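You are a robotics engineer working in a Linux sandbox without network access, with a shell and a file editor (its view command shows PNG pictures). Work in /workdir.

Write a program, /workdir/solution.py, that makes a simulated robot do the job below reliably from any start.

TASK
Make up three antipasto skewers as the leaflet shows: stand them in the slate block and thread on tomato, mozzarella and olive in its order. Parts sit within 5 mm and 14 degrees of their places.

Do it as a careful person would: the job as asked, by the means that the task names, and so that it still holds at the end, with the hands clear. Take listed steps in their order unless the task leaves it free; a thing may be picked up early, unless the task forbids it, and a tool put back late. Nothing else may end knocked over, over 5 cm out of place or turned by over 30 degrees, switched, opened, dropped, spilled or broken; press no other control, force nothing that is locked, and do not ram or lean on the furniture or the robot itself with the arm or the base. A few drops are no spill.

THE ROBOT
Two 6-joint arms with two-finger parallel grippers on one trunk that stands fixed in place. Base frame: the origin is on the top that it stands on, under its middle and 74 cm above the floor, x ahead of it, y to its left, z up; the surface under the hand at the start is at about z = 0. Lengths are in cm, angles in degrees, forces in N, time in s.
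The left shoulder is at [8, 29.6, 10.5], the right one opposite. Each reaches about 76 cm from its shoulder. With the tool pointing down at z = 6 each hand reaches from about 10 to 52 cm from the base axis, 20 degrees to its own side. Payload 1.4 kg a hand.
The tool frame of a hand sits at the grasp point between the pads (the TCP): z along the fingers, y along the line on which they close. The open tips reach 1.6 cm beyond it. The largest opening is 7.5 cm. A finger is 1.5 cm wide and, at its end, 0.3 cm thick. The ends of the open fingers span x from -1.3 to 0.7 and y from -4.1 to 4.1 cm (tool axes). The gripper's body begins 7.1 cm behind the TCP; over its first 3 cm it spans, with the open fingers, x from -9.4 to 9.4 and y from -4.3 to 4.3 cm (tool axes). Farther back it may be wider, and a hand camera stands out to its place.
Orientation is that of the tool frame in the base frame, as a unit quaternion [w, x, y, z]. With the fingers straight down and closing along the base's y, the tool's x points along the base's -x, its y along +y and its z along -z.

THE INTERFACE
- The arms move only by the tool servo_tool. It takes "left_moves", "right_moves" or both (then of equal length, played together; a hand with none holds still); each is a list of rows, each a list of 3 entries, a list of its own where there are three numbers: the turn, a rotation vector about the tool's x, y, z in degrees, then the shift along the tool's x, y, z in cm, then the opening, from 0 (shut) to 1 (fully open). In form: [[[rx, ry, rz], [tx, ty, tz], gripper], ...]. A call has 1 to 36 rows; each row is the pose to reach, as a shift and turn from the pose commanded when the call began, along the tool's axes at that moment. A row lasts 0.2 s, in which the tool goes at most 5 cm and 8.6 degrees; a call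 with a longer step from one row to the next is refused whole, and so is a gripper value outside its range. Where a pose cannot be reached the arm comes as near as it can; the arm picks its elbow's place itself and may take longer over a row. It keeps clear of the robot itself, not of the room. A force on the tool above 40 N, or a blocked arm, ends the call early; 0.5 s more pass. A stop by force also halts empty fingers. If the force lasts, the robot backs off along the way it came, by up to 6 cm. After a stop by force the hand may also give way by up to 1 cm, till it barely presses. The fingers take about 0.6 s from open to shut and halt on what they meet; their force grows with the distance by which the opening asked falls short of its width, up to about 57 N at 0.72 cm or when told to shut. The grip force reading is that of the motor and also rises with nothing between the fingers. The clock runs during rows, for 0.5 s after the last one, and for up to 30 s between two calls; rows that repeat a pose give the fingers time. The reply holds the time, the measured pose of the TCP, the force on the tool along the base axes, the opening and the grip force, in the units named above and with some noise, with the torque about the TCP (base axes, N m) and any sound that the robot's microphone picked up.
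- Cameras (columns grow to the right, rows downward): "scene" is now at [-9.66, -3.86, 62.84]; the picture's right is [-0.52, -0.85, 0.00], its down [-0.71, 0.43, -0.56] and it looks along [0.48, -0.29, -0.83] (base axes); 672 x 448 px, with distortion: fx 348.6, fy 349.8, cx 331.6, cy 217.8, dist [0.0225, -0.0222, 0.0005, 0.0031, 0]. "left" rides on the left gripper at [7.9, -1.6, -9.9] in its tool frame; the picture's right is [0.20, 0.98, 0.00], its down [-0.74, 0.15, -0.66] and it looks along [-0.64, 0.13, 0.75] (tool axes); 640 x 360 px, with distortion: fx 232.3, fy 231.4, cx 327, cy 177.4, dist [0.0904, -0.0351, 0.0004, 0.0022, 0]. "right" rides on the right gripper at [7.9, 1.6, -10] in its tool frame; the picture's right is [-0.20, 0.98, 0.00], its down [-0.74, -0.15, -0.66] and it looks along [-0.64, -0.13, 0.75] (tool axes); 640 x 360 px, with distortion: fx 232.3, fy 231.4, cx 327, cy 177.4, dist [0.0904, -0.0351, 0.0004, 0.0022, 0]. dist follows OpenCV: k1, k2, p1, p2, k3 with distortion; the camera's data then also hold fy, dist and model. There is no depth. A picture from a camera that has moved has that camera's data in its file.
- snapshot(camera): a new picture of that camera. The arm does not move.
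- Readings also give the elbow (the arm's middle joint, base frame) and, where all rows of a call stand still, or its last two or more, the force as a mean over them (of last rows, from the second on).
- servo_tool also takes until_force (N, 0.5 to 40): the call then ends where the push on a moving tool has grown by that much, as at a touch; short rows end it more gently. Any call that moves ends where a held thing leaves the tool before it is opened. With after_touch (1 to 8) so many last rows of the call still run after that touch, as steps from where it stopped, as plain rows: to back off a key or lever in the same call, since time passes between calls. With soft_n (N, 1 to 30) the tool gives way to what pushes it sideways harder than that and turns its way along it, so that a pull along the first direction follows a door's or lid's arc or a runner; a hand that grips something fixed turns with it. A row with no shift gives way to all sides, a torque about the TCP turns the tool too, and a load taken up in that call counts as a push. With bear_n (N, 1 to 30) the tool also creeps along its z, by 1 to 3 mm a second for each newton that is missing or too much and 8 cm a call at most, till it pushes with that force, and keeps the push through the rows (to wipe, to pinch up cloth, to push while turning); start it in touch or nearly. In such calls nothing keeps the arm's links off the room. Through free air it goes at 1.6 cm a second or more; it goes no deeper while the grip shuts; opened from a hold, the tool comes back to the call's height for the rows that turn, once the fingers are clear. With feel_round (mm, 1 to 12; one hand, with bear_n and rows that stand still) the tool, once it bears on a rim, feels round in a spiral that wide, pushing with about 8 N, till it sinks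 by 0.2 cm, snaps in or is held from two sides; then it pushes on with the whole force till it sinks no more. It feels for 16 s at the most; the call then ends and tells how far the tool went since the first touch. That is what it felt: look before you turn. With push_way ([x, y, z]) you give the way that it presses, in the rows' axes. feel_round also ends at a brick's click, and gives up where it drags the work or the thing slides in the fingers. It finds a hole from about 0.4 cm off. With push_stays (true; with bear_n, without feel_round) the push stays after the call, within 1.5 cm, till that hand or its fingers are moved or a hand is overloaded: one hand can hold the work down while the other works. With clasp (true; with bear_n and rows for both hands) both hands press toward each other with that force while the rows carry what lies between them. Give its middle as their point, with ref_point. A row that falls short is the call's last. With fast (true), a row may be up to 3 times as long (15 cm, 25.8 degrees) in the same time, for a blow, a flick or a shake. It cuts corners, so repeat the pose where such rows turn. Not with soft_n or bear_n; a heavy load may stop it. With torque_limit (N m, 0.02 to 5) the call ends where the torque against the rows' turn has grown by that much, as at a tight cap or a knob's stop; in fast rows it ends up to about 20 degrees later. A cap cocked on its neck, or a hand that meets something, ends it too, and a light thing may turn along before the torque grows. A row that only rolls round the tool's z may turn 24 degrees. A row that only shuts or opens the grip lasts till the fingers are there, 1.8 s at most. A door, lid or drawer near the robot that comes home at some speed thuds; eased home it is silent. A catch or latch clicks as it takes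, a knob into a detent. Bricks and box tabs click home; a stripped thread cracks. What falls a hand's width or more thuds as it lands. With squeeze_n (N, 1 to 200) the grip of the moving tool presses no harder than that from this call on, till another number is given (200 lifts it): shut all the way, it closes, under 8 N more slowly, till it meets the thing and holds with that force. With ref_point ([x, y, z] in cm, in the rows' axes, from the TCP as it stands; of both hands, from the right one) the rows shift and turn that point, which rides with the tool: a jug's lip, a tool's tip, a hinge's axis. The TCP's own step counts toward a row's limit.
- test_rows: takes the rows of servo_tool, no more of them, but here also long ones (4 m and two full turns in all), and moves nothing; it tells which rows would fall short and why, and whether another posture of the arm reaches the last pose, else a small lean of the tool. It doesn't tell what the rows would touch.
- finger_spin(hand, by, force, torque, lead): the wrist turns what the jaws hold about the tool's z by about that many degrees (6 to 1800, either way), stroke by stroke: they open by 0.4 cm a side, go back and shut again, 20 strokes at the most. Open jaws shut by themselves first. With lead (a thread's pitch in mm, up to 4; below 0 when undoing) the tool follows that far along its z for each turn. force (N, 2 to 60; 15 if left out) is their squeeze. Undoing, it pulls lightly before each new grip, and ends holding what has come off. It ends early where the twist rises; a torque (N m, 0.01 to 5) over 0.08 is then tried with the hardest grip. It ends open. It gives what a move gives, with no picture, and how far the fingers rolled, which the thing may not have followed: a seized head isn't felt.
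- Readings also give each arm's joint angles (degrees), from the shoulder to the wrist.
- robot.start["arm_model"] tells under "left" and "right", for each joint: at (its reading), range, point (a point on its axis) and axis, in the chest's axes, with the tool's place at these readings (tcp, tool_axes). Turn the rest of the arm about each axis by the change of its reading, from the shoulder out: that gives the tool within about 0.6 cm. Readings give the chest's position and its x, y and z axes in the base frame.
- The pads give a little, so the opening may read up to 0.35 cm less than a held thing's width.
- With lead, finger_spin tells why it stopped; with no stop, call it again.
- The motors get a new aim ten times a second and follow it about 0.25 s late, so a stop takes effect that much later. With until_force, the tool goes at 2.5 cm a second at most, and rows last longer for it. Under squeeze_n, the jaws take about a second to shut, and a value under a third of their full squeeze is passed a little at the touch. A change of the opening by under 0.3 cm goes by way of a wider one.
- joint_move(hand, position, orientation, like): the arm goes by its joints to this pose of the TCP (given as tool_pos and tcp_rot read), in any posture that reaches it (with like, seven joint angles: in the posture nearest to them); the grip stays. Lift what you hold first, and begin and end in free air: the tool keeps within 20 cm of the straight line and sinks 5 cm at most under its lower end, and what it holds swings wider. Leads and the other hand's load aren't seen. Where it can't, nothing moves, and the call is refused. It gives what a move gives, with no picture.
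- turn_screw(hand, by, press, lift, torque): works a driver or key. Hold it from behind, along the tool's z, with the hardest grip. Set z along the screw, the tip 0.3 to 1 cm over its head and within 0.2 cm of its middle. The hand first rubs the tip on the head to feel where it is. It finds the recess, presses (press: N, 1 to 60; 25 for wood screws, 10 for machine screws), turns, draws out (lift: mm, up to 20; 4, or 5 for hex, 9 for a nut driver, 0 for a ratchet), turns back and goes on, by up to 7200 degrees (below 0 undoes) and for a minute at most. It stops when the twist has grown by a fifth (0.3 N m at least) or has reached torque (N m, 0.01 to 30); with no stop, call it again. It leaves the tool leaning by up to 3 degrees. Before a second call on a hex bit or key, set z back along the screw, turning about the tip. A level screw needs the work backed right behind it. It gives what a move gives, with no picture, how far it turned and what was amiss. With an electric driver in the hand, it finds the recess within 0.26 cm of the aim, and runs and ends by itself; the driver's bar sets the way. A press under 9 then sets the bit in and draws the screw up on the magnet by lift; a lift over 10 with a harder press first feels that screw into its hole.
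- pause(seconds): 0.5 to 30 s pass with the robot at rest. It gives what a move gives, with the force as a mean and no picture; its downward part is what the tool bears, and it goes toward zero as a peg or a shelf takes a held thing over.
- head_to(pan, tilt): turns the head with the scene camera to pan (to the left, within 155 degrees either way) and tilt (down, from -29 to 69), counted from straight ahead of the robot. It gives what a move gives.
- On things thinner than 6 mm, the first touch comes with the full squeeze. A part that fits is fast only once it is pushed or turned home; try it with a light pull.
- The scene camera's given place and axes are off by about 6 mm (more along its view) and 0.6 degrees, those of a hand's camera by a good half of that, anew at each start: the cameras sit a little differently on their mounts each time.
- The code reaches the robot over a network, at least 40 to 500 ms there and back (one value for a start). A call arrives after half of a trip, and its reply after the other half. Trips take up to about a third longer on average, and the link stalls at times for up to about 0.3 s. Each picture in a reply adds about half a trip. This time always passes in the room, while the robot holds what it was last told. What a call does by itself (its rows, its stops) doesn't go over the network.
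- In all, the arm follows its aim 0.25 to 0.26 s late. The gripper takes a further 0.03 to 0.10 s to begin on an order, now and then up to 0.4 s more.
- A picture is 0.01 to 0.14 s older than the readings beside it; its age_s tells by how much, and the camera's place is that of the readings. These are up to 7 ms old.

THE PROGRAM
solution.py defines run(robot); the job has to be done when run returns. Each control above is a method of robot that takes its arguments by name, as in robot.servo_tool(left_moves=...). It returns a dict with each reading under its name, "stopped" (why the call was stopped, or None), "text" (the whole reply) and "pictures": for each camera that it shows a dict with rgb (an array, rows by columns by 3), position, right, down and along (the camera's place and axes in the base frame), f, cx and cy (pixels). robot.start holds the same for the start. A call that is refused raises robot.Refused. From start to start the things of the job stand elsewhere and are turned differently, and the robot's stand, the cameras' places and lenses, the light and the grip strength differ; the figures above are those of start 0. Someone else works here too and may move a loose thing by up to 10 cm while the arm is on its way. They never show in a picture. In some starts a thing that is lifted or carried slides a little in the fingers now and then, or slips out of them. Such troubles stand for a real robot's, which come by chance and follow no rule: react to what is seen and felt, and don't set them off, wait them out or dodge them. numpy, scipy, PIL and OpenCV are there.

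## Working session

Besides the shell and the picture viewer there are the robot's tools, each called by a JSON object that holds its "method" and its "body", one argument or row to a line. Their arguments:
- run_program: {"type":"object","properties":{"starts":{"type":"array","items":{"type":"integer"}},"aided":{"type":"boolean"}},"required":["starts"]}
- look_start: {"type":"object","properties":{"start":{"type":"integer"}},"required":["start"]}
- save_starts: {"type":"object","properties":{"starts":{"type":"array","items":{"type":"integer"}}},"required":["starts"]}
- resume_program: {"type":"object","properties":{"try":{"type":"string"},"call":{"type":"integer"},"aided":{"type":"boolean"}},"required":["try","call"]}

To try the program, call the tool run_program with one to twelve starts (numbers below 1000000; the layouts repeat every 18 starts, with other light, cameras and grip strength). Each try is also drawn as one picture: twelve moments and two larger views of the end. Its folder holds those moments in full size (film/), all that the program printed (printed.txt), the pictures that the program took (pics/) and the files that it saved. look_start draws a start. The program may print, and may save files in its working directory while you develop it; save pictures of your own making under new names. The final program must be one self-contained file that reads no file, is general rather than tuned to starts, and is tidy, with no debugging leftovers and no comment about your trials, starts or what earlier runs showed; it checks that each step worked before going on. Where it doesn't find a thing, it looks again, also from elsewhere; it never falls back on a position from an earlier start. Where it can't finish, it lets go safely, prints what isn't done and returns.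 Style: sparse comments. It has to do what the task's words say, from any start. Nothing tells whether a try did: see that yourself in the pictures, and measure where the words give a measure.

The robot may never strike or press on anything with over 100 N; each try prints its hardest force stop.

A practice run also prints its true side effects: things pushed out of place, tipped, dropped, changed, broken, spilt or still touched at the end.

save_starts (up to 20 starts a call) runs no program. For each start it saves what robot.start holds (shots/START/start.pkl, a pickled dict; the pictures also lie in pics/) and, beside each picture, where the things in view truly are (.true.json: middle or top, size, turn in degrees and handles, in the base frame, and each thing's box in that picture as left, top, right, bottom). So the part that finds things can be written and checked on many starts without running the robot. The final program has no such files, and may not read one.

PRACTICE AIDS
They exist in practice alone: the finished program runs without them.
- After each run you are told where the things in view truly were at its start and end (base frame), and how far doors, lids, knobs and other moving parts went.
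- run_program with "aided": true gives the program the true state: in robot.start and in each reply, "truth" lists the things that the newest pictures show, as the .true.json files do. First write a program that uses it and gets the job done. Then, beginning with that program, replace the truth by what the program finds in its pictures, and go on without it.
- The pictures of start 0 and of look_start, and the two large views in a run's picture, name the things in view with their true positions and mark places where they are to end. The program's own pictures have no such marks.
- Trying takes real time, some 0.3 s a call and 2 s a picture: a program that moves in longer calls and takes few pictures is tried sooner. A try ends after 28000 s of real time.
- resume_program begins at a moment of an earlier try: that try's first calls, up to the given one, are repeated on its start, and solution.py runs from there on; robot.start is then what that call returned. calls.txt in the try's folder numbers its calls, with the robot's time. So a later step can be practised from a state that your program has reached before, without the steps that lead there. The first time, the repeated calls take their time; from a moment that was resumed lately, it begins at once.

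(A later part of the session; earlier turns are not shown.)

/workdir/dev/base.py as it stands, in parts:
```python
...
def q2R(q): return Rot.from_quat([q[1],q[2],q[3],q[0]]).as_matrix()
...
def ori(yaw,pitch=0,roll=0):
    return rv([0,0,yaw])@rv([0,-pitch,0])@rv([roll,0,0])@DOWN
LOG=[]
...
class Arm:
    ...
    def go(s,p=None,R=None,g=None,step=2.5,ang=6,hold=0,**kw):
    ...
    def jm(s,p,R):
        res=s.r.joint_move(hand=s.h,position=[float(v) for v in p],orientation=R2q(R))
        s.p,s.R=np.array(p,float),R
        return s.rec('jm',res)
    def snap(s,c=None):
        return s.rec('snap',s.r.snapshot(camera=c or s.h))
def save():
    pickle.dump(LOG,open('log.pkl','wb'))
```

```bash
cd /workdir; ls runs/004_start0/pics runs/004_start0/film; grep -E '^[0-9]+ (go|jm)' runs/004_start0/out.txt | cut -c1-220; tail -22 runs/004_start0/out.txt | head -3; grep -A8 '^3 snap' runs/004_start0/out.txt | cut -c1-300
```

```text
runs/004_start0/film:
00_0s.png
01_6s.png
02_10s.png
03_15s.png
04_21s.png
05_26s.png
06_26s.png
07_31s.png
08_36s.png
09_42s.png
10_47s.png
11_48s.png

runs/004_start0/pics:
000_left.json
000_left.png
000_right.json
000_right.png
000_scene.json
000_scene.png
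003_right.json
003_right.png
005_right.json
005_right.png
008_right.json
008_right.png
010_right.json
010_right.png
012_right.json
012_right.png
013_scene.json
013_scene.png
016_right.json
016_right.png
057_right.json
057_right.png
059_right.json
059_right.png
1 go t 1.1 cmd [ 36.  -29.5  15. ] err [ 0.34  0.   -0.24] [ 0.34 -0.34 -0.34] F [4.4, 0.1, 2.0] w 7.5 0.1 q [0.6, 16.6, 0.0, 80.3, 82.8, 89.7, 1.0] None []
2 jm t 2.0 cmd [ 34. -29.  15.] err [ 0.06  0.15 -0.14] [0.46 0.62 0.89] F [4.6, 0.6, 2.4] w 7.5 0.2 q [-0.7, 11.8, 0.0, 86.3, 82.5, 89.6, 18.4] None []
4 go t 3.9 cmd [ 38. -29.  12.] err [-0.14 -0.1  -0.08] [0.38 0.92 0.53] F [2.5, 0.3, 2.2] w 7.5 0.1 q [-0.4, 11.2, 0.0, 92.5, 69.9, 96.7, 43.7] None []
6 go t 5.6 cmd [ 44. -35.  14.] err [-0.51  0.38 -0.09] [ 0.68  0.73 -0.07] F [-3.9, 0.4, -1.8] w 7.5 0.0 q [-4.3, 13.4, 0.0, 86.5, 61.5, 105.4, 38.2] None []
8 go t 7.7 cmd [ 46. -37.  18.] err [0.01 0.04 0.13] [-0.41 -0.36 -0.38] F [-6.5, 2.1, -4.2] w 7.5 0.1 q [-9.3, 17.1, 0.0, 72.9, 64.6, 92.9, 5.3] None []
10 go t 9.3 cmd [ 49. -41.  17.] err [0.05 0.24 0.2 ] [-0.51 -0.59 -0.24] F [-7.5, 2.0, -4.4] w 7.5 0.0 q [-13.9, 41.7, 0.0, 35.4, 87.2, 90.7, 1.2] None []
13 go t 11.6 cmd [ 40. -30.  17.] err [-0.01 -0.26 -0.22] [-0.23  0.82 -0.02] F [5.7, -0.8, 3.0] w 7.5 0.0 q [-0.3, 17.4, 0.0, 73.8, 79.7, 90.2, -0.3] None []
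14 go t 13.3 cmd [ 36.4 -27.2   6. ] err [ 0.05 -0.22  0.67] [-0.11 -0.69  0.34] F [-1.1, -0.4, 1.8] w 7.5 0.0 q [4.4, 17.5, 0.0, 97.5, 64.3, 90.1, 4.0] None []
16 go t 14.5 cmd [ 36.5 -27.2   6. ] err [-0.09 -0.17  0.55] [-0.11 -0.46  0.34] F [-1.1, -1.3, 0.6] w 7.5 0.0 q [4.4, 17.8, 0.0, 97.5, 64.3, 90.1, 4.1] None []
17 go t 15.4 cmd [ 36.6 -27.2   6. ] err [-0.19 -0.16  0.5 ] [-0.11 -0.23  0.46] F [-0.4, -1.0, 0.6] w 7.5 0.1 q [4.4, 17.9, 0.0, 97.5, 64.3, 90.1, 4.0] None []
18 go t 16.3 cmd [ 36.7 -27.2   6. ] err [-0.31 -0.19  0.27] [-0.11  0.23  0.46] F [-1.6, -0.1, 0.1] w 7.5 0.0 q [4.4, 18.3, 0.0, 97.5, 64.3, 90.1, 4.0] None []
19 go t 17.1 cmd [ 36.8 -27.2   6. ] err [-0.41 -0.18  0.27] [-0.11  0.23  0.46] F [-1.9, -0.5, -0.6] w 7.5 0.0 q [4.4, 18.3, 0.0, 97.5, 64.4, 90.1, 4.0] None []
20 go t 18.0 cmd [ 36.9 -27.2   6. ] err [-0.47 -0.18  0.19] [-0.11  0.34  0.46] F [-3.0, -0.4, -1.1] w 7.5 0.0 q [4.4, 18.6, 0.0, 97.4, 64.4, 90.1, 4.1] None []
21 go t 18.9 cmd [ 36.8 -27.2   6. ] err [-0.36 -0.18  0.19] [-0.11  0.34  0.46] F [-0.7, -0.7, 0.8] w 7.5 0.1 q [4.4, 18.6, 0.0, 97.4, 64.3, 90.1, 4.0] None []
22 go t 19.7 cmd [ 36.7 -27.2   6. ] err [-0.27 -0.16  0.2 ] [-0.11  0.34  0.34] F [-0.8, -0.3, 0.6] w 7.5 0.1 q [4.4, 18.6, 0.0, 97.4, 64.3, 90.1, 4.1] None []
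23 go t 20.6 cmd [ 36.6 -27.2   6. ] err [-0.18 -0.1   0.19] [-0.11  0.34  0.34] F [0.3, -0.6, 0.3] w 7.5 0.2 q [4.6, 18.5, 0.0, 97.4, 64.3, 90.1, 4.2] None []
24 go t 21.5 cmd [ 36.5 -27.2   6. ] err [-0.05 -0.13  0.17] [-0.11  0.23  0.34] F [2.5, -0.2, 1.0] w 7.5 0.0 q [4.5, 18.5, 0.0, 97.5, 64.2, 90.1, 4.2] None []
25 go t 22.3 cmd [ 36.4 -27.2   6. ] err [ 0.03 -0.1   0.17] [-0.11  0.23  0.34] F [1.1, -0.5, 1.3] w 7.5 0.2 q [4.6, 18.5, 0.0, 97.5, 64.2, 90.1, 4.2] None []
26 go t 23.2 cmd [ 36.3 -27.2   6. ] err [-0.06 -0.11 -0.01] [-0.11  0.57  0.34] F [0.1, -0.2, -0.1] w 7.5 0.1 q [4.6, 18.5, 0.0, 98.0, 64.1, 90.1, 4.2] None []
27 go t 24.3 cmd [ 36.3 -27.1   6. ] err [-0.07 -0.15  0.  ] [-0.11  0.57  0.34] F [0.7, -0.4, 0.1] w 7.5 0.1 q [4.7, 18.5, 0.0, 98.0, 64.1, 90.1, 4.3] None []
28 go t 25.1 cmd [ 36.3 -27.    6. ] err [-0.1 -0.1  0. ] [-0.11  0.57  0.34] F [2.8, -0.3, 0.4] w 7.5 0.2 q [4.9, 18.5, 0.0, 98.0, 64.1, 90.1, 4.6] None []
29 go t 26.0 cmd [ 36.3 -26.9   6. ] err [-0.11 -0.2   0.  ] [-0.11  0.57  0.34] F [2.4, -0.3, 1.1] w 7.5 0.0 q [4.9, 18.5, 0.0, 98.0, 64.1, 90.1, 4.6] None []
30 go t 26.9 cmd [ 36.3 -26.8   6. ] err [-0.11 -0.19 -0.01] [-0.11  0.57  0.34] F [0.6, 0.3, 1.0] w 7.5 0.0 q [5.1, 18.5, 0.0, 98.0, 64.1, 90.1, 4.8] None []
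31 go t 27.7 cmd [ 36.3 -26.7   6. ] err [-0.12 -0.16 -0.01] [-0.11  0.57  0.34] F [2.0, -1.9, 0.3] w 7.5 0.1 q [5.3, 18.5, 0.0, 98.0, 64.1, 90.1, 4.9] None []
32 go t 28.6 cmd [ 36.3 -26.8   6. ] err [-0.12 -0.07 -0.01] [-0.11  0.57  0.34] F [2.2, -1.1, 0.4] w 7.5 0.1 q [5.3, 18.5, 0.0, 98.0, 64.1, 90.1, 4.9] None []
33 go t 29.4 cmd [ 36.3 -26.9   6. ] err [-0.12 -0.01 -0.02] [-0.11  0.57  0.34] F [0.7, 0.9, 0.7] w 7.5 0.0 q [5.2, 18.5, 0.0, 98.0, 64.1, 90.1, 4.9] None []
34 go t 30.3 cmd [ 36.3 -27.    6. ] err [-0.14 -0.05 -0.04] [-0.23  0.69  0.11] F [-0.2, -0.1, -1.3] w 7.5 0.0 q [5.0, 18.5, 0.0, 98.0, 64.1, 90.1, 4.8] None []
35 go t 31.2 cmd [ 36.3 -27.1   6. ] err [-0.14  0.05 -0.06] [-0.23  0.57  0.11] F [3.4, 0.3, 1.4] w 7.5 0.0 q [5.0, 18.5, 0.0, 98.1, 64.0, 90.1, 4.9] None []
36 go t 32.0 cmd [ 36.3 -27.2   6. ] err [-0.15  0.12 -0.06] [-0.23  0.69  0.11] F [2.2, 1.6, -0.5] w 7.5 0.0 q [4.9, 18.5, 0.0, 98.1, 64.1, 90.1, 4.8] None []
37 go t 32.9 cmd [ 36.3 -27.3   6. ] err [-0.13  0.22 -0.05] [-0.23  0.57  0.  ] F [2.0, 0.4, 0.2] w 7.5 0.1 q [4.9, 18.5, 0.0, 98.1, 64.1, 90.1, 4.8] None []
38 go t 33.8 cmd [ 36.3 -27.3   6.1] err [-0.16  0.1  -0.13] [-0.23  0.69  0.  ] F [-1.3, 0.7, -0.7] w 7.5 0.0 q [4.7, 18.5, 0.0, 98.1, 64.1, 90.1, 4.8] None []
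39 go t 34.6 cmd [ 36.3 -27.3   6.2] err [-0.14  0.11 -0.23] [-0.23  0.69 -0.11] F [1.0, -0.6, 0.1] w 7.5 0.0 q [4.7, 18.5, 0.0, 98.1, 64.1, 90.1, 4.8] None []
40 go t 35.5 cmd [ 36.3 -27.3   6.3] err [-0.15  0.11 -0.32] [-0.23  0.69 -0.11] F [0.6, 0.5, -0.9] w 7.5 0.0 q [4.7, 18.5, 0.0, 98.1, 64.1, 90.1, 4.8] None []
41 go t 36.4 cmd [ 36.3 -27.3   6.4] err [-0.16  0.13 -0.41] [-0.23  0.69  0.  ] F [-0.6, 0.6, 0.1] w 7.5 0.0 q [4.8, 18.5, 0.0, 98.1, 64.2, 90.1, 4.8] None []
42 go t 37.2 cmd [ 36.3 -27.3   6.5] err [-0.17  0.11 -0.49] [-0.23  0.69  0.  ] F [0.0, 1.1, -1.1] w 7.5 0.0 q [4.7, 18.4, 0.0, 98.1, 64.2, 90.1, 4.8] None []
43 go t 38.1 cmd [ 36.3 -27.3   6.4] err [-0.15  0.1  -0.4 ] [-0.23  0.69 -0.11] F [0.7, 0.2, -0.9] w 7.5 0.0 q [4.7, 18.5, 0.0, 98.1, 64.1, 90.1, 4.8] None []
44 go t 38.9 cmd [ 36.3 -27.3   6.3] err [-0.13  0.1  -0.3 ] [-0.23  0.57 -0.11] F [1.0, 0.0, -1.1] w 7.5 0.1 q [4.7, 18.5, 0.0, 98.1, 64.1, 90.1, 4.8] None []
45 go t 39.8 cmd [ 36.3 -27.3   6.2] err [-0.12  0.1  -0.21] [-0.23  0.57 -0.11] F [0.7, 0.4, 0.3] w 7.5 0.0 q [4.7, 18.5, 0.0, 98.1, 64.1, 90.1, 4.8] None []
46 go t 40.6 cmd [ 36.3 -27.3   6.1] err [-0.12  0.1  -0.12] [-0.23  0.57 -0.11] F [0.7, 0.5, 0.3] w 7.5 0.1 q [4.7, 18.5, 0.0, 98.1, 64.1, 90.1, 4.8] None []
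47 go t 41.5 cmd [ 36.3 -27.3   6. ] err [-0.12  0.1  -0.01] [-0.23  0.57 -0.11] F [1.4, -0.5, -0.5] w 7.5 0.0 q [4.7, 18.5, 0.0, 98.1, 64.1, 90.1, 4.8] None []
48 go t 42.4 cmd [ 36.3 -27.3   5.9] err [-0.07  0.14  0.05] [-0.11  0.46  0.  ] F [3.4, -0.5, 1.4] w 7.5 0.1 q [4.7, 18.4, 0.0, 98.1, 63.9, 90.1, 4.8] None []
49 go t 43.9 cmd [ 40.8 -20.7   7. ] err [ 0.04 -0.24  0.09] [ 0.23 -0.92  0.34] F [-2.5, -1.4, -0.3] w 7.5 0.1 q [13.0, 28.9, 0.0, 80.3, 69.8, 90.0, 12.7] None []
51 go t 45.1 cmd [ 40.8 -20.7   2.5] err [ 0.13 -0.15  0.72] [ 0.11 -0.57  0.34] F [0.6, -0.4, 2.1] w 7.5 0.1 q [13.1, 31.0, 0.0, 86.1, 62.2, 90.0, 12.8] None []
53 go t 46.6 cmd [ 40.8 -20.7  10. ] err [ 0.03 -0.19 -0.73] [-0.23  1.03  0.34] F [-0.4, -1.3, -2.8] w 7.5 0.1 q [13.1, 30.7, 0.0, 73.1, 77.2, 90.0, 12.8] None []
52 snap t 45.1 cmd [ 40.8 -20.7   2.5] err [ 0.13 -0.15  0.72] [ 0.11 -0.57  0.34] F [0.6, -0.4, 2.1] w 7.5 0.1 q [13.1, 31.0, 0.0, 86.1, 62.2, 90.0, 12.8] None ['right']
53 go t 46.6 cmd [ 40.8 -20.7  10. ] err [ 0.03 -0.19 -0.73] [-0.23  1.03  0.34] F [-0.4, -1.3, -2.8] w 7.5 0.1 q [13.1, 30.7, 0.0, 73.1, 77.2, 90.0, 12.8] None []
t: 47.9
3 snap t 2.0 cmd [ 34. -29.  15.] err [ 0.06  0.15 -0.14] [0.46 0.62 0.89] F [4.6, 0.6, 2.4] w 7.5 0.2 q [-0.7, 11.8, 0.0, 86.3, 82.5, 89.6, 18.4] None ['right']
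taken
[{'name': 'buffet skewer', 'centre': [48.8, -39.6, 7.3], 'size': [1.4, 1.4, 13.4], 'yaw': -45.0, 'tilt': 0, 'foot_top_z': [0.6, 14.0]}, {'name': 'cherry tomato', 'centre': [10.0, -1.1, 1.3], 'size': [3.1, 3.1, 2.6], 'yaw': -43.0, 'tilt': 0, 'foot_top_z': [0.0, 2.6]}, {'name': 'mozzarella ball', 'cen
4 go t 3.9 cmd [ 38. -29.  12.] err [-0.14 -0.1  -0.08] [0.38 0.92 0.53] F [2.5, 0.3, 2.2] w 7.5 0.1 q [-0.4, 11.2, 0.0, 92.5, 69.9, 96.7, 43.7] None []
5 snap t 3.9 cmd [ 38. -29.  12.] err [-0.14 -0.1  -0.08] [0.38 0.92 0.53] F [2.5, 0.3, 2.2] w 7.5 0.1 q [-0.4, 11.2, 0.0, 92.5, 69.9, 96.7, 43.7] None ['right']
6 go t 5.6 cmd [ 44. -35.  14.] err [-0.51  0.38 -0.09] [ 0.68  0.73 -0.07] F [-3.9, 0.4, -1.8] w 7.5 0.0 q [-4.3, 13.4, 0.0, 86.5, 61.5, 105.4, 38.2] None []
7 snap t 5.6 cmd [ 44. -35.  14.] err [-0.51  0.38 -0.09] [ 0.68  0.73 -0.07] F [-3.9, 0.4, -1.8] w 7.5 0.0 q [-4.3, 13.4, 0.0, 86.5, 61.5, 105.4, 38.2] None ['right']
8 go t 7.7 cmd [ 46. -37.  18.] err [0.01 0.04 0.13] [-0.41 -0.36 -0.38] F [-6.5, 2.1, -4.2] w 7.5 0.1 q [-9.3, 17.1, 0.0, 72.9, 64.6, 92.9, 5.3] None []
9 snap t 7.7 cmd [ 46. -37.  18.] err [0.01 0.04 0.13] [-0.41 -0.36 -0.38] F [-6.5, 2.1, -4.2] w 7.5 0.1 q [-9.3, 17.1, 0.0, 72.9, 64.6, 92.9, 5.3] None ['right']
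```

View /workdir/runs/004_start0/film.png

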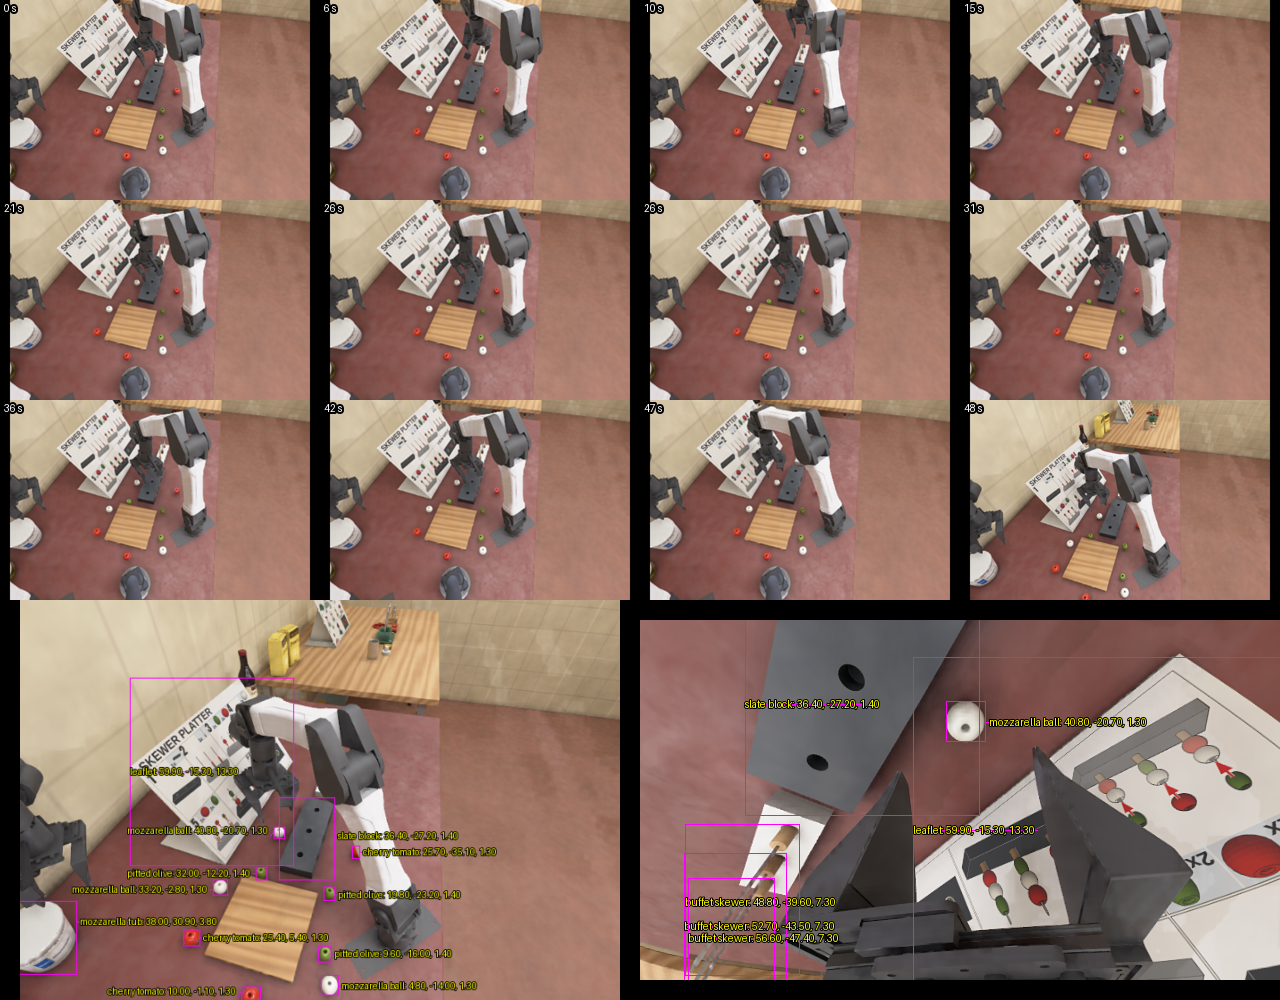

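```bash
cd /workdir; cat > dev/mont.py <<'E'
import sys,cv2,numpy as np,glob,os
# mont.py out cols scale [crop x0,y0,x1,y1|-] files...
out,cols,sc,crop=sys.argv[1],int(sys.argv[2]),float(sys.argv[3]),sys.argv[4]
ims=[]
for f in sys.argv[5:]:
    im=cv2.imread(f)
    if crop!='-':
        x0,y0,x1,y1=map(int,crop.split(',')); im=im[y0:y1,x0:x1]
    im=cv2.resize(im,None,fx=sc,fy=sc,interpolation=cv2.INTER_CUBIC if sc>1 else cv2.INTER_AREA)
    cv2.putText(im,os.path.basename(f)[:-4],(4,14),0,.45,(0,255,255),1); ims.append(im)
H=max(i.shape[0] for i in ims);W=max(i.shape[1] for i in ims)
rows=-(-len(ims)//cols); M=np.zeros((rows*H,cols*W,3),np.uint8)
for k,i in enumerate(ims): M[k//cols*H:k//cols*H+i.shape[0],k%cols*W:k%cols*W+i.shape[1]]=i
cv2.imwrite(out,M)
E
cd runs/004_start0/pics; python3 /workdir/dev/mont.py /workdir/tmp/a.png 2 1 - 003_right.png 005_right.png 008_right.png 010_right.png 012_right.png 016_right.png 057_right.png 059_right.png
```

```text
(no output)
```

View /workdir/tmp/a.png

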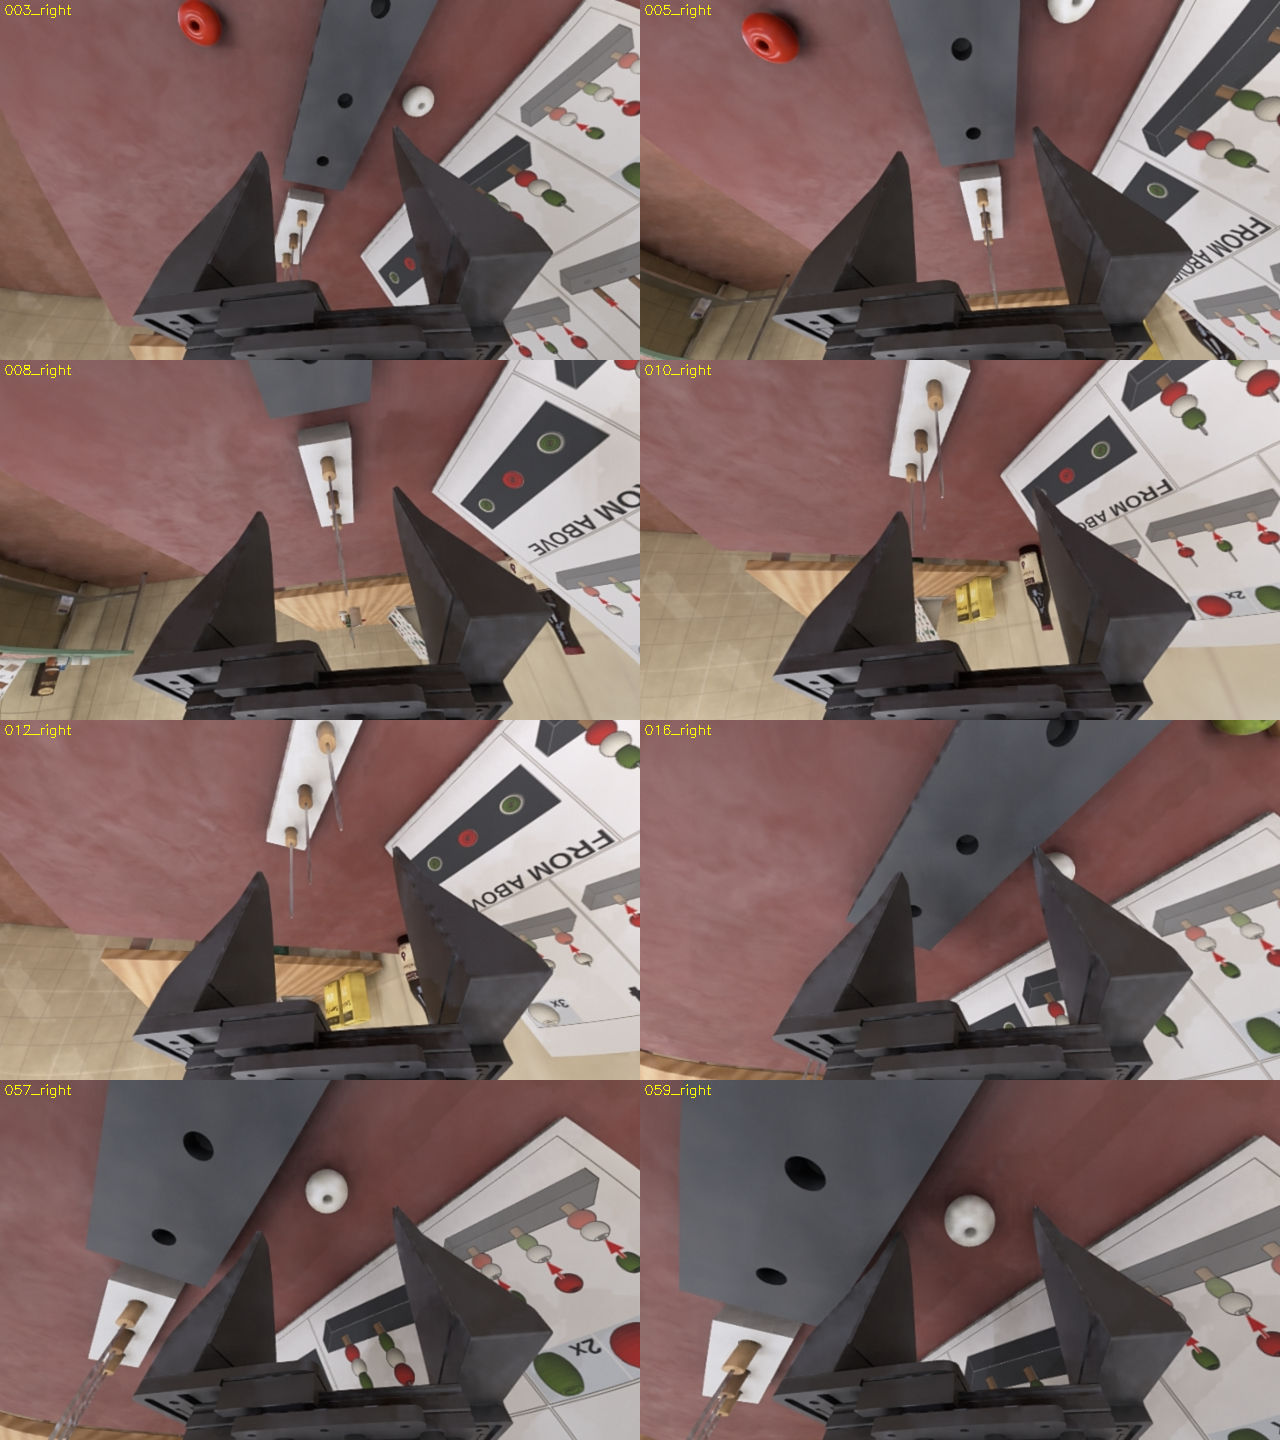

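```bash
cd /workdir; python3 - <<'E'
import cv2,numpy as np
P='runs/004_start0/pics/'
def c(f,x0,y0,w,h,s): return cv2.resize(cv2.imread(P+f)[y0:y0+h,x0:x0+w],None,fx=s,fy=s,interpolation=cv2.INTER_CUBIC)
a=c('012_right.png',250,0,120,210,4)
b=c('059_right.png',20,150,120,210,4)
d=np.vstack([c('059_right.png',295,105,70,70,4),c('005_right.png',95,5,70,70,4),c('059_right.png',130,60,70,70,4)])
cv2.imwrite('tmp/a.png',np.hstack([a,b,d]))
E
cat > dev/e2.py <<'E'
def run(robot):
    a=Arm(robot,'right'); b=Arm(robot,'left')
    LOG.append(dict(name='start',res=robot.start))
    try:
        a.go([36,-29.5,15],ori(0))
        b.go([30,22,25],ori(0,10))
        b.jm([22,2,25],ori(-60,20)); b.snap()
        b.go([24,-6,22],ori(-60,45)); b.snap()
        b.go([26,-14,20],ori(-60,50)); b.snap()
        a.go([36,-29.5,14],ori(30),g=0,hold=4); b.snap(); a.snap()
        a.go([36,-29.5,14],ori(-60),g=0.4,hold=4); b.snap(); a.snap()
        a.go([36,-29.5,14],ori(110),g=0.4,hold=4); b.snap(); 
        a.go([36,-29.5,14],ori(30),g=0.2,hold=4); a.snap()
        a.go([30,-45,20],ori(-30,10),g=1,hold=4); a.snap()
        b.go([32,-18,15],ori(-50,45)); b.snap()
        a.snap('scene')
    finally:
        save()
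E
cat dev/base.py dev/e2.py > solution.py
```

```text
(no output)
```

View /workdir/tmp/a.png

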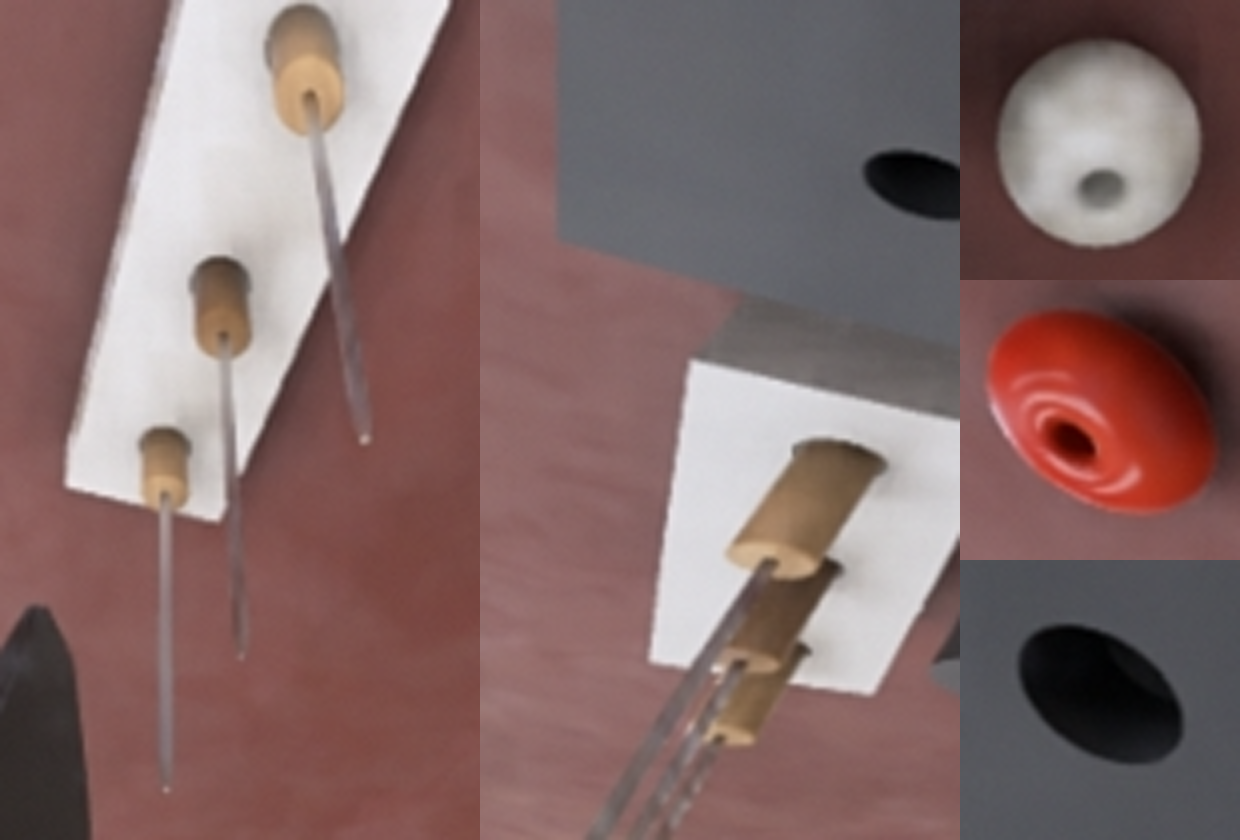

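{"method": "run_program", "body": {
  "starts": [0],
  "aided": true
}}

```text
start 0: the program ran to its end; ended at 34 s after 23 calls; force stops 0; side effects: none; picture: runs/005_start0/film.png
truly, at the start (base frame, cm): cherry tomato middle [10.0, -1.1, 1.3], turned -43.0 degrees; mozzarella ball middle [40.8, -20.7, 1.3], turned 137.0 degrees; pitted olive middle [32.0, -12.2, 1.4], turned 120.0 degrees; buffet skewer middle [52.7, -43.5, 7.3], turned -45.0 degrees; pitted olive middle [19.8, -23.2, 1.4], turned 9.0 degrees; mozzarella ball middle [4.8, -14.0, 1.3], turned -89.0 degrees; cherry tomato middle [25.7, -35.1, 1.3], turned 53.0 degrees; buffet skewer middle [56.6, -47.4, 7.3], turned -45.0 degrees; cherry tomato middle [25.4, 5.4, 1.3], turned 105.0 degrees; mozzarella ball middle [33.2, -2.8, 1.3], turned -59.0 degrees; pitted olive middle [9.6, -16.0, 1.4], turned -54.0 degrees; slate block middle [36.4, -27.2, 1.4], turned -45.0 degrees; mozzarella tub middle [38.0, 30.9, 3.8], turned -54.0 degrees; green olives jar middle [27.9, 42.1, 8.0], turned -38.0 degrees; leaflet middle [59.9, -15.3, 13.3], turned -49.0 degrees; beech board middle [21.2, -8.5, 0.6], turned -45.0 degrees
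truly, at the end (base frame, cm): buffet skewer middle [48.8, -39.6, 7.3], turned -45.0 degrees; cherry tomato middle [10.0, -1.1, 1.3], turned -43.0 degrees; mozzarella ball middle [40.8, -20.7, 1.3], turned 137.0 degrees; pitted olive middle [32.0, -12.2, 1.4], turned 120.0 degrees; buffet skewer middle [52.7, -43.5, 7.3], turned -45.0 degrees; pitted olive middle [19.8, -23.2, 1.4], turned 9.0 degrees; mozzarella ball middle [4.8, -14.0, 1.3], turned -89.0 degrees; cherry tomato middle [25.7, -35.1, 1.3], turned 53.0 degrees; buffet skewer middle [56.6, -47.4, 7.3], turned -45.0 degrees; cherry tomato middle [25.4, 5.4, 1.3], turned 105.0 degrees; mozzarella ball middle [33.2, -2.8, 1.3], turned -59.0 degrees; pitted olive middle [9.6, -16.0, 1.4], turned -54.0 degrees; slate block middle [36.4, -27.2, 1.4], turned -45.0 degrees; beech board middle [21.2, -8.5, 0.6], turned -45.0 degrees; leaflet middle [59.9, -15.3, 13.3], turned -49.0 degrees
```

```bash
cd /workdir/runs/005_start0; grep -E '^[0-9]+ (go|jm)' out.txt | cut -c1-200; cd pics; ls *.png; python3 /workdir/dev/mont.py /workdir/tmp/a.png 2 1 - $(ls *_left.png | tail -n +3) ;  python3 /workdir/dev/mont.py /workdir/tmp/b.png 2 1 - $(ls *_right.png | tail -n +2)
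```

```text
1 go t 1.1 cmd [ 36.  -29.5  15. ] err [ 0.34  0.   -0.24] [ 0.34 -0.34 -0.34] F [4.4, 0.1, 2.0] w 7.5 0.1 q [0.6, 16.6, 0.0, 80.3, 82.8, 89.7, 1.0] None []
2 go t 2.5 cmd [30. 22. 25.] err [ 4.44 -0.22 -5.96] [-0.9   4.73 -0.19] F [-0.7, 0.8, -1.8] w 7.5 0.1 q [14.3, 11.8, 0.0, 75.8, 87.1, 90.4, 14.1] None []
3 jm t 3.9 cmd [22.  2. 25.] err [ 0.01 -0.21 -0.69] [0.91 1.03 0.35] F [0.8, 0.5, -1.4] w 7.5 0.0 q [60.3, 10.2, 0.0, 65.2, 85.9, 89.9, 0.7] None []
5 go t 5.8 cmd [24. -6. 22.] err [ 0.05  0.   -0.35] [ 0.8   0.83 -0.28] F [0.5, -0.3, 0.6] w 7.5 0.2 q [64.0, 0.2, 0.0, 91.9, 44.0, 92.3, 2.8] None []
7 go t 7.5 cmd [ 26. -14.  20.] err [-0.04  0.46 -0.05] [ 0.84  0.59 -0.33] F [-2.0, 5.2, -2.9] w 7.5 0.0 q [66.6, 12.3, 0.0, 85.2, 33.6, 94.6, 4.2] None []
9 go t 10.3 cmd [ 36.  -29.5  14. ] err [ 0.02  0.02 -0.19] [ 0.18  0.64 -0.57] F [3.0, 0.2, 1.4] w 0.01 38.6 q [4.4, 15.6, 0.0, 84.0, 81.2, 89.7, -25.0] None []
12 go t 15.3 cmd [ 36.  -29.5  14. ] err [-0.07  0.14 -0.16] [0.26 0.91 0.67] F [2.9, 0.1, 1.0] w 3.02 0.0 q [-5.7, 12.0, 0.0, 88.4, 80.5, 89.8, 53.7] None []
15 go t 23.0 cmd [ 36.  -29.5  14. ] err [-0.04 -0.03 -0.14] [ 0.02  0.83 -0.62] F [3.0, 0.7, 0.1] w 3.02 0.1 q [9.1, 4.4, 0.0, 96.9, 79.6, 89.9, -100.2] None []
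17 go t 27.8 cmd [ 36.  -29.5  14. ] err [-0.16 -0.02 -0.03] [ 0.12 -0.44  0.74] F [-3.0, -0.4, -1.9] w 1.48 0.0 q [4.6, 14.1, 0.0, 85.3, 80.3, 89.9, -26.1] None []
19 go t 31.7 cmd [ 30. -45.  20.] err [ 0.08 -0.22 -0.51] [-0.17  0.68  0.66] F [-0.1, -0.1, -1.2] w 7.49 0.1 q [-31.9, 5.8, 0.0, 81.5, 83.2, 90.1, -2.7] None []
21 go t 33.4 cmd [ 32. -18.  15.] err [-0.51 -0.13  0.45] [-0.72 -0.29 -1.  ] F [-3.2, 7.2, -2.9] w 7.5 0.0 q [64.2, 30.6, 0.0, 68.1, 36.4, 99.3, 9.4] None []
000_left.png
000_right.png
000_scene.png
004_left.png
007_left.png
009_left.png
011_left.png
012_right.png
015_left.png
016_right.png
019_left.png
021_right.png
024_right.png
026_left.png
027_scene.png
```

View /workdir/tmp/a.png

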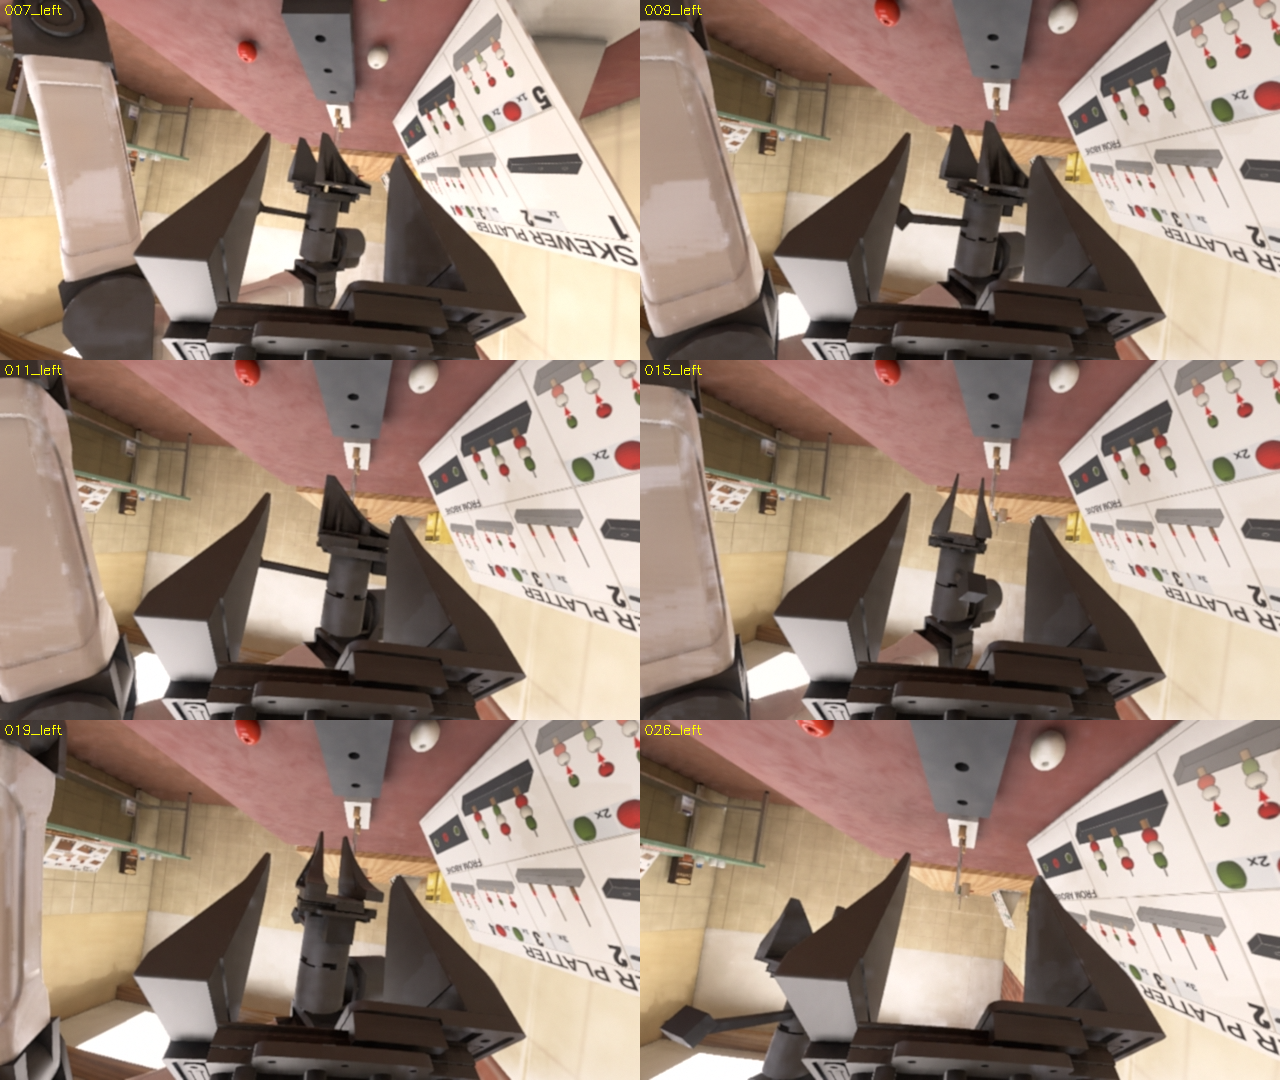

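View /workdir/tmp/b.png

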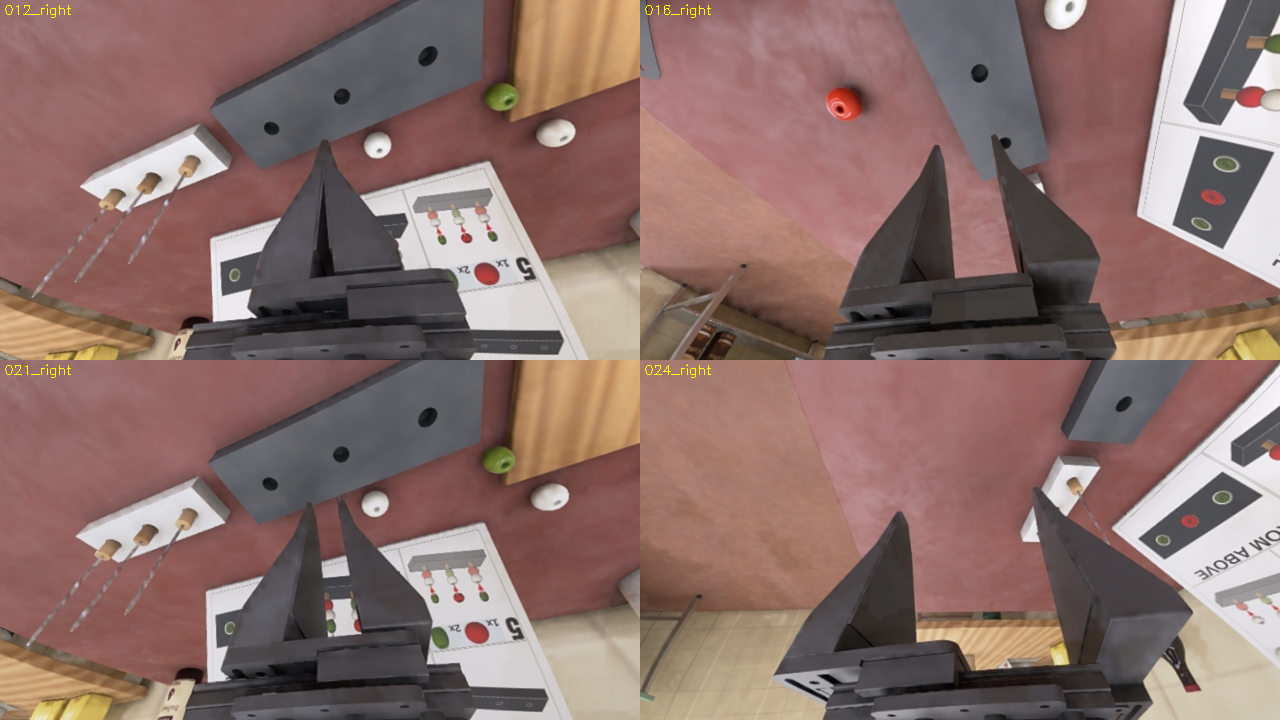

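```bash
cd /workdir; cat > dev/cam.py <<'E'
import numpy as np, cv2, pickle
from base import *
class Cam:
    def __init__(s,pic):
        s.rgb=pic['rgb']; s.p=np.array(pic['position'],float)
        M=np.array([pic['right'],pic['down'],pic['along']],float).T
        u,_,vt=np.linalg.svd(M); s.R=u@vt
        s.K=np.array([[pic['f'],0,pic['cx']],[0,pic['fy'],pic['cy']],[0,0,1.]]); s.d=np.array(pic['dist'],float)
    def proj(s,P):
        P=np.asarray(P,float); Q=(P.reshape(-1,3)-s.p)@s.R
        return cv2.projectPoints(Q,np.zeros(3),np.zeros(3),s.K,s.d)[0].reshape(P.shape[:-1]+(2,))
    def ray(s,uv):
        uv=np.asarray(uv,float)
        n=cv2.undistortPoints(uv.reshape(-1,1,2),s.K,s.d).reshape(-1,2)
        d=np.c_[n,np.ones(len(n))]@s.R.T
        return (d/np.linalg.norm(d,axis=1)[:,None]).reshape(uv.shape[:-1]+(3,))
    def onz(s,uv,z):
        d=s.ray(uv); return s.p+d*((z-s.p[2])/d[...,2:])
def load(run): return pickle.load(open(f'/workdir/runs/{run}/log.pkl','rb'))
E
cat > tmp/g.py <<'E'
import sys; sys.path.insert(0,'dev')
from cam import *
L=load('005_start0')
e=L[10]; c=Cam(e['res']['pictures']['left'])
p=np.array(e['res']['right_tool_pos']);R=q2R(e['res']['right_tcp_rot'])
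S=6
im=cv2.resize(c.rgb[:,:,::-1],None,fx=S,fy=S,interpolation=cv2.INTER_CUBIC)
im=np.clip(255*(im/255.)**0.55,0,255).astype(np.uint8)
tip=c.proj(p+R@[0,0,1.6]); off=np.array([331,115.5])-tip; print(off)
for x in range(-12,10,2):
    for z in range(-20,4,2):
        u=(c.proj(p+R@[x,0,z])+off+.5)*S
        cv2.circle(im,tuple(int(v) for v in u),4 if x==0 or z==0 else 2,(0,255,0) if x==0 or z==0 else (0,0,255),-1)
im=im[100*S:290*S,245*S:410*S]
cv2.imwrite('tmp/a.png',cv2.resize(im,None,fx=.8,fy=.8,interpolation=cv2.INTER_AREA))
e=L[11]; c=Cam(e['res']['pictures']['right'])
im=cv2.resize(c.rgb[:,:,::-1],None,fx=5,fy=5,interpolation=cv2.INTER_CUBIC)[80*5:300*5,20*5:270*5]
cv2.imwrite('tmp/b.png',im)
E
python3 tmp/g.py
```

```text
[ 5.38 -7.91]
```

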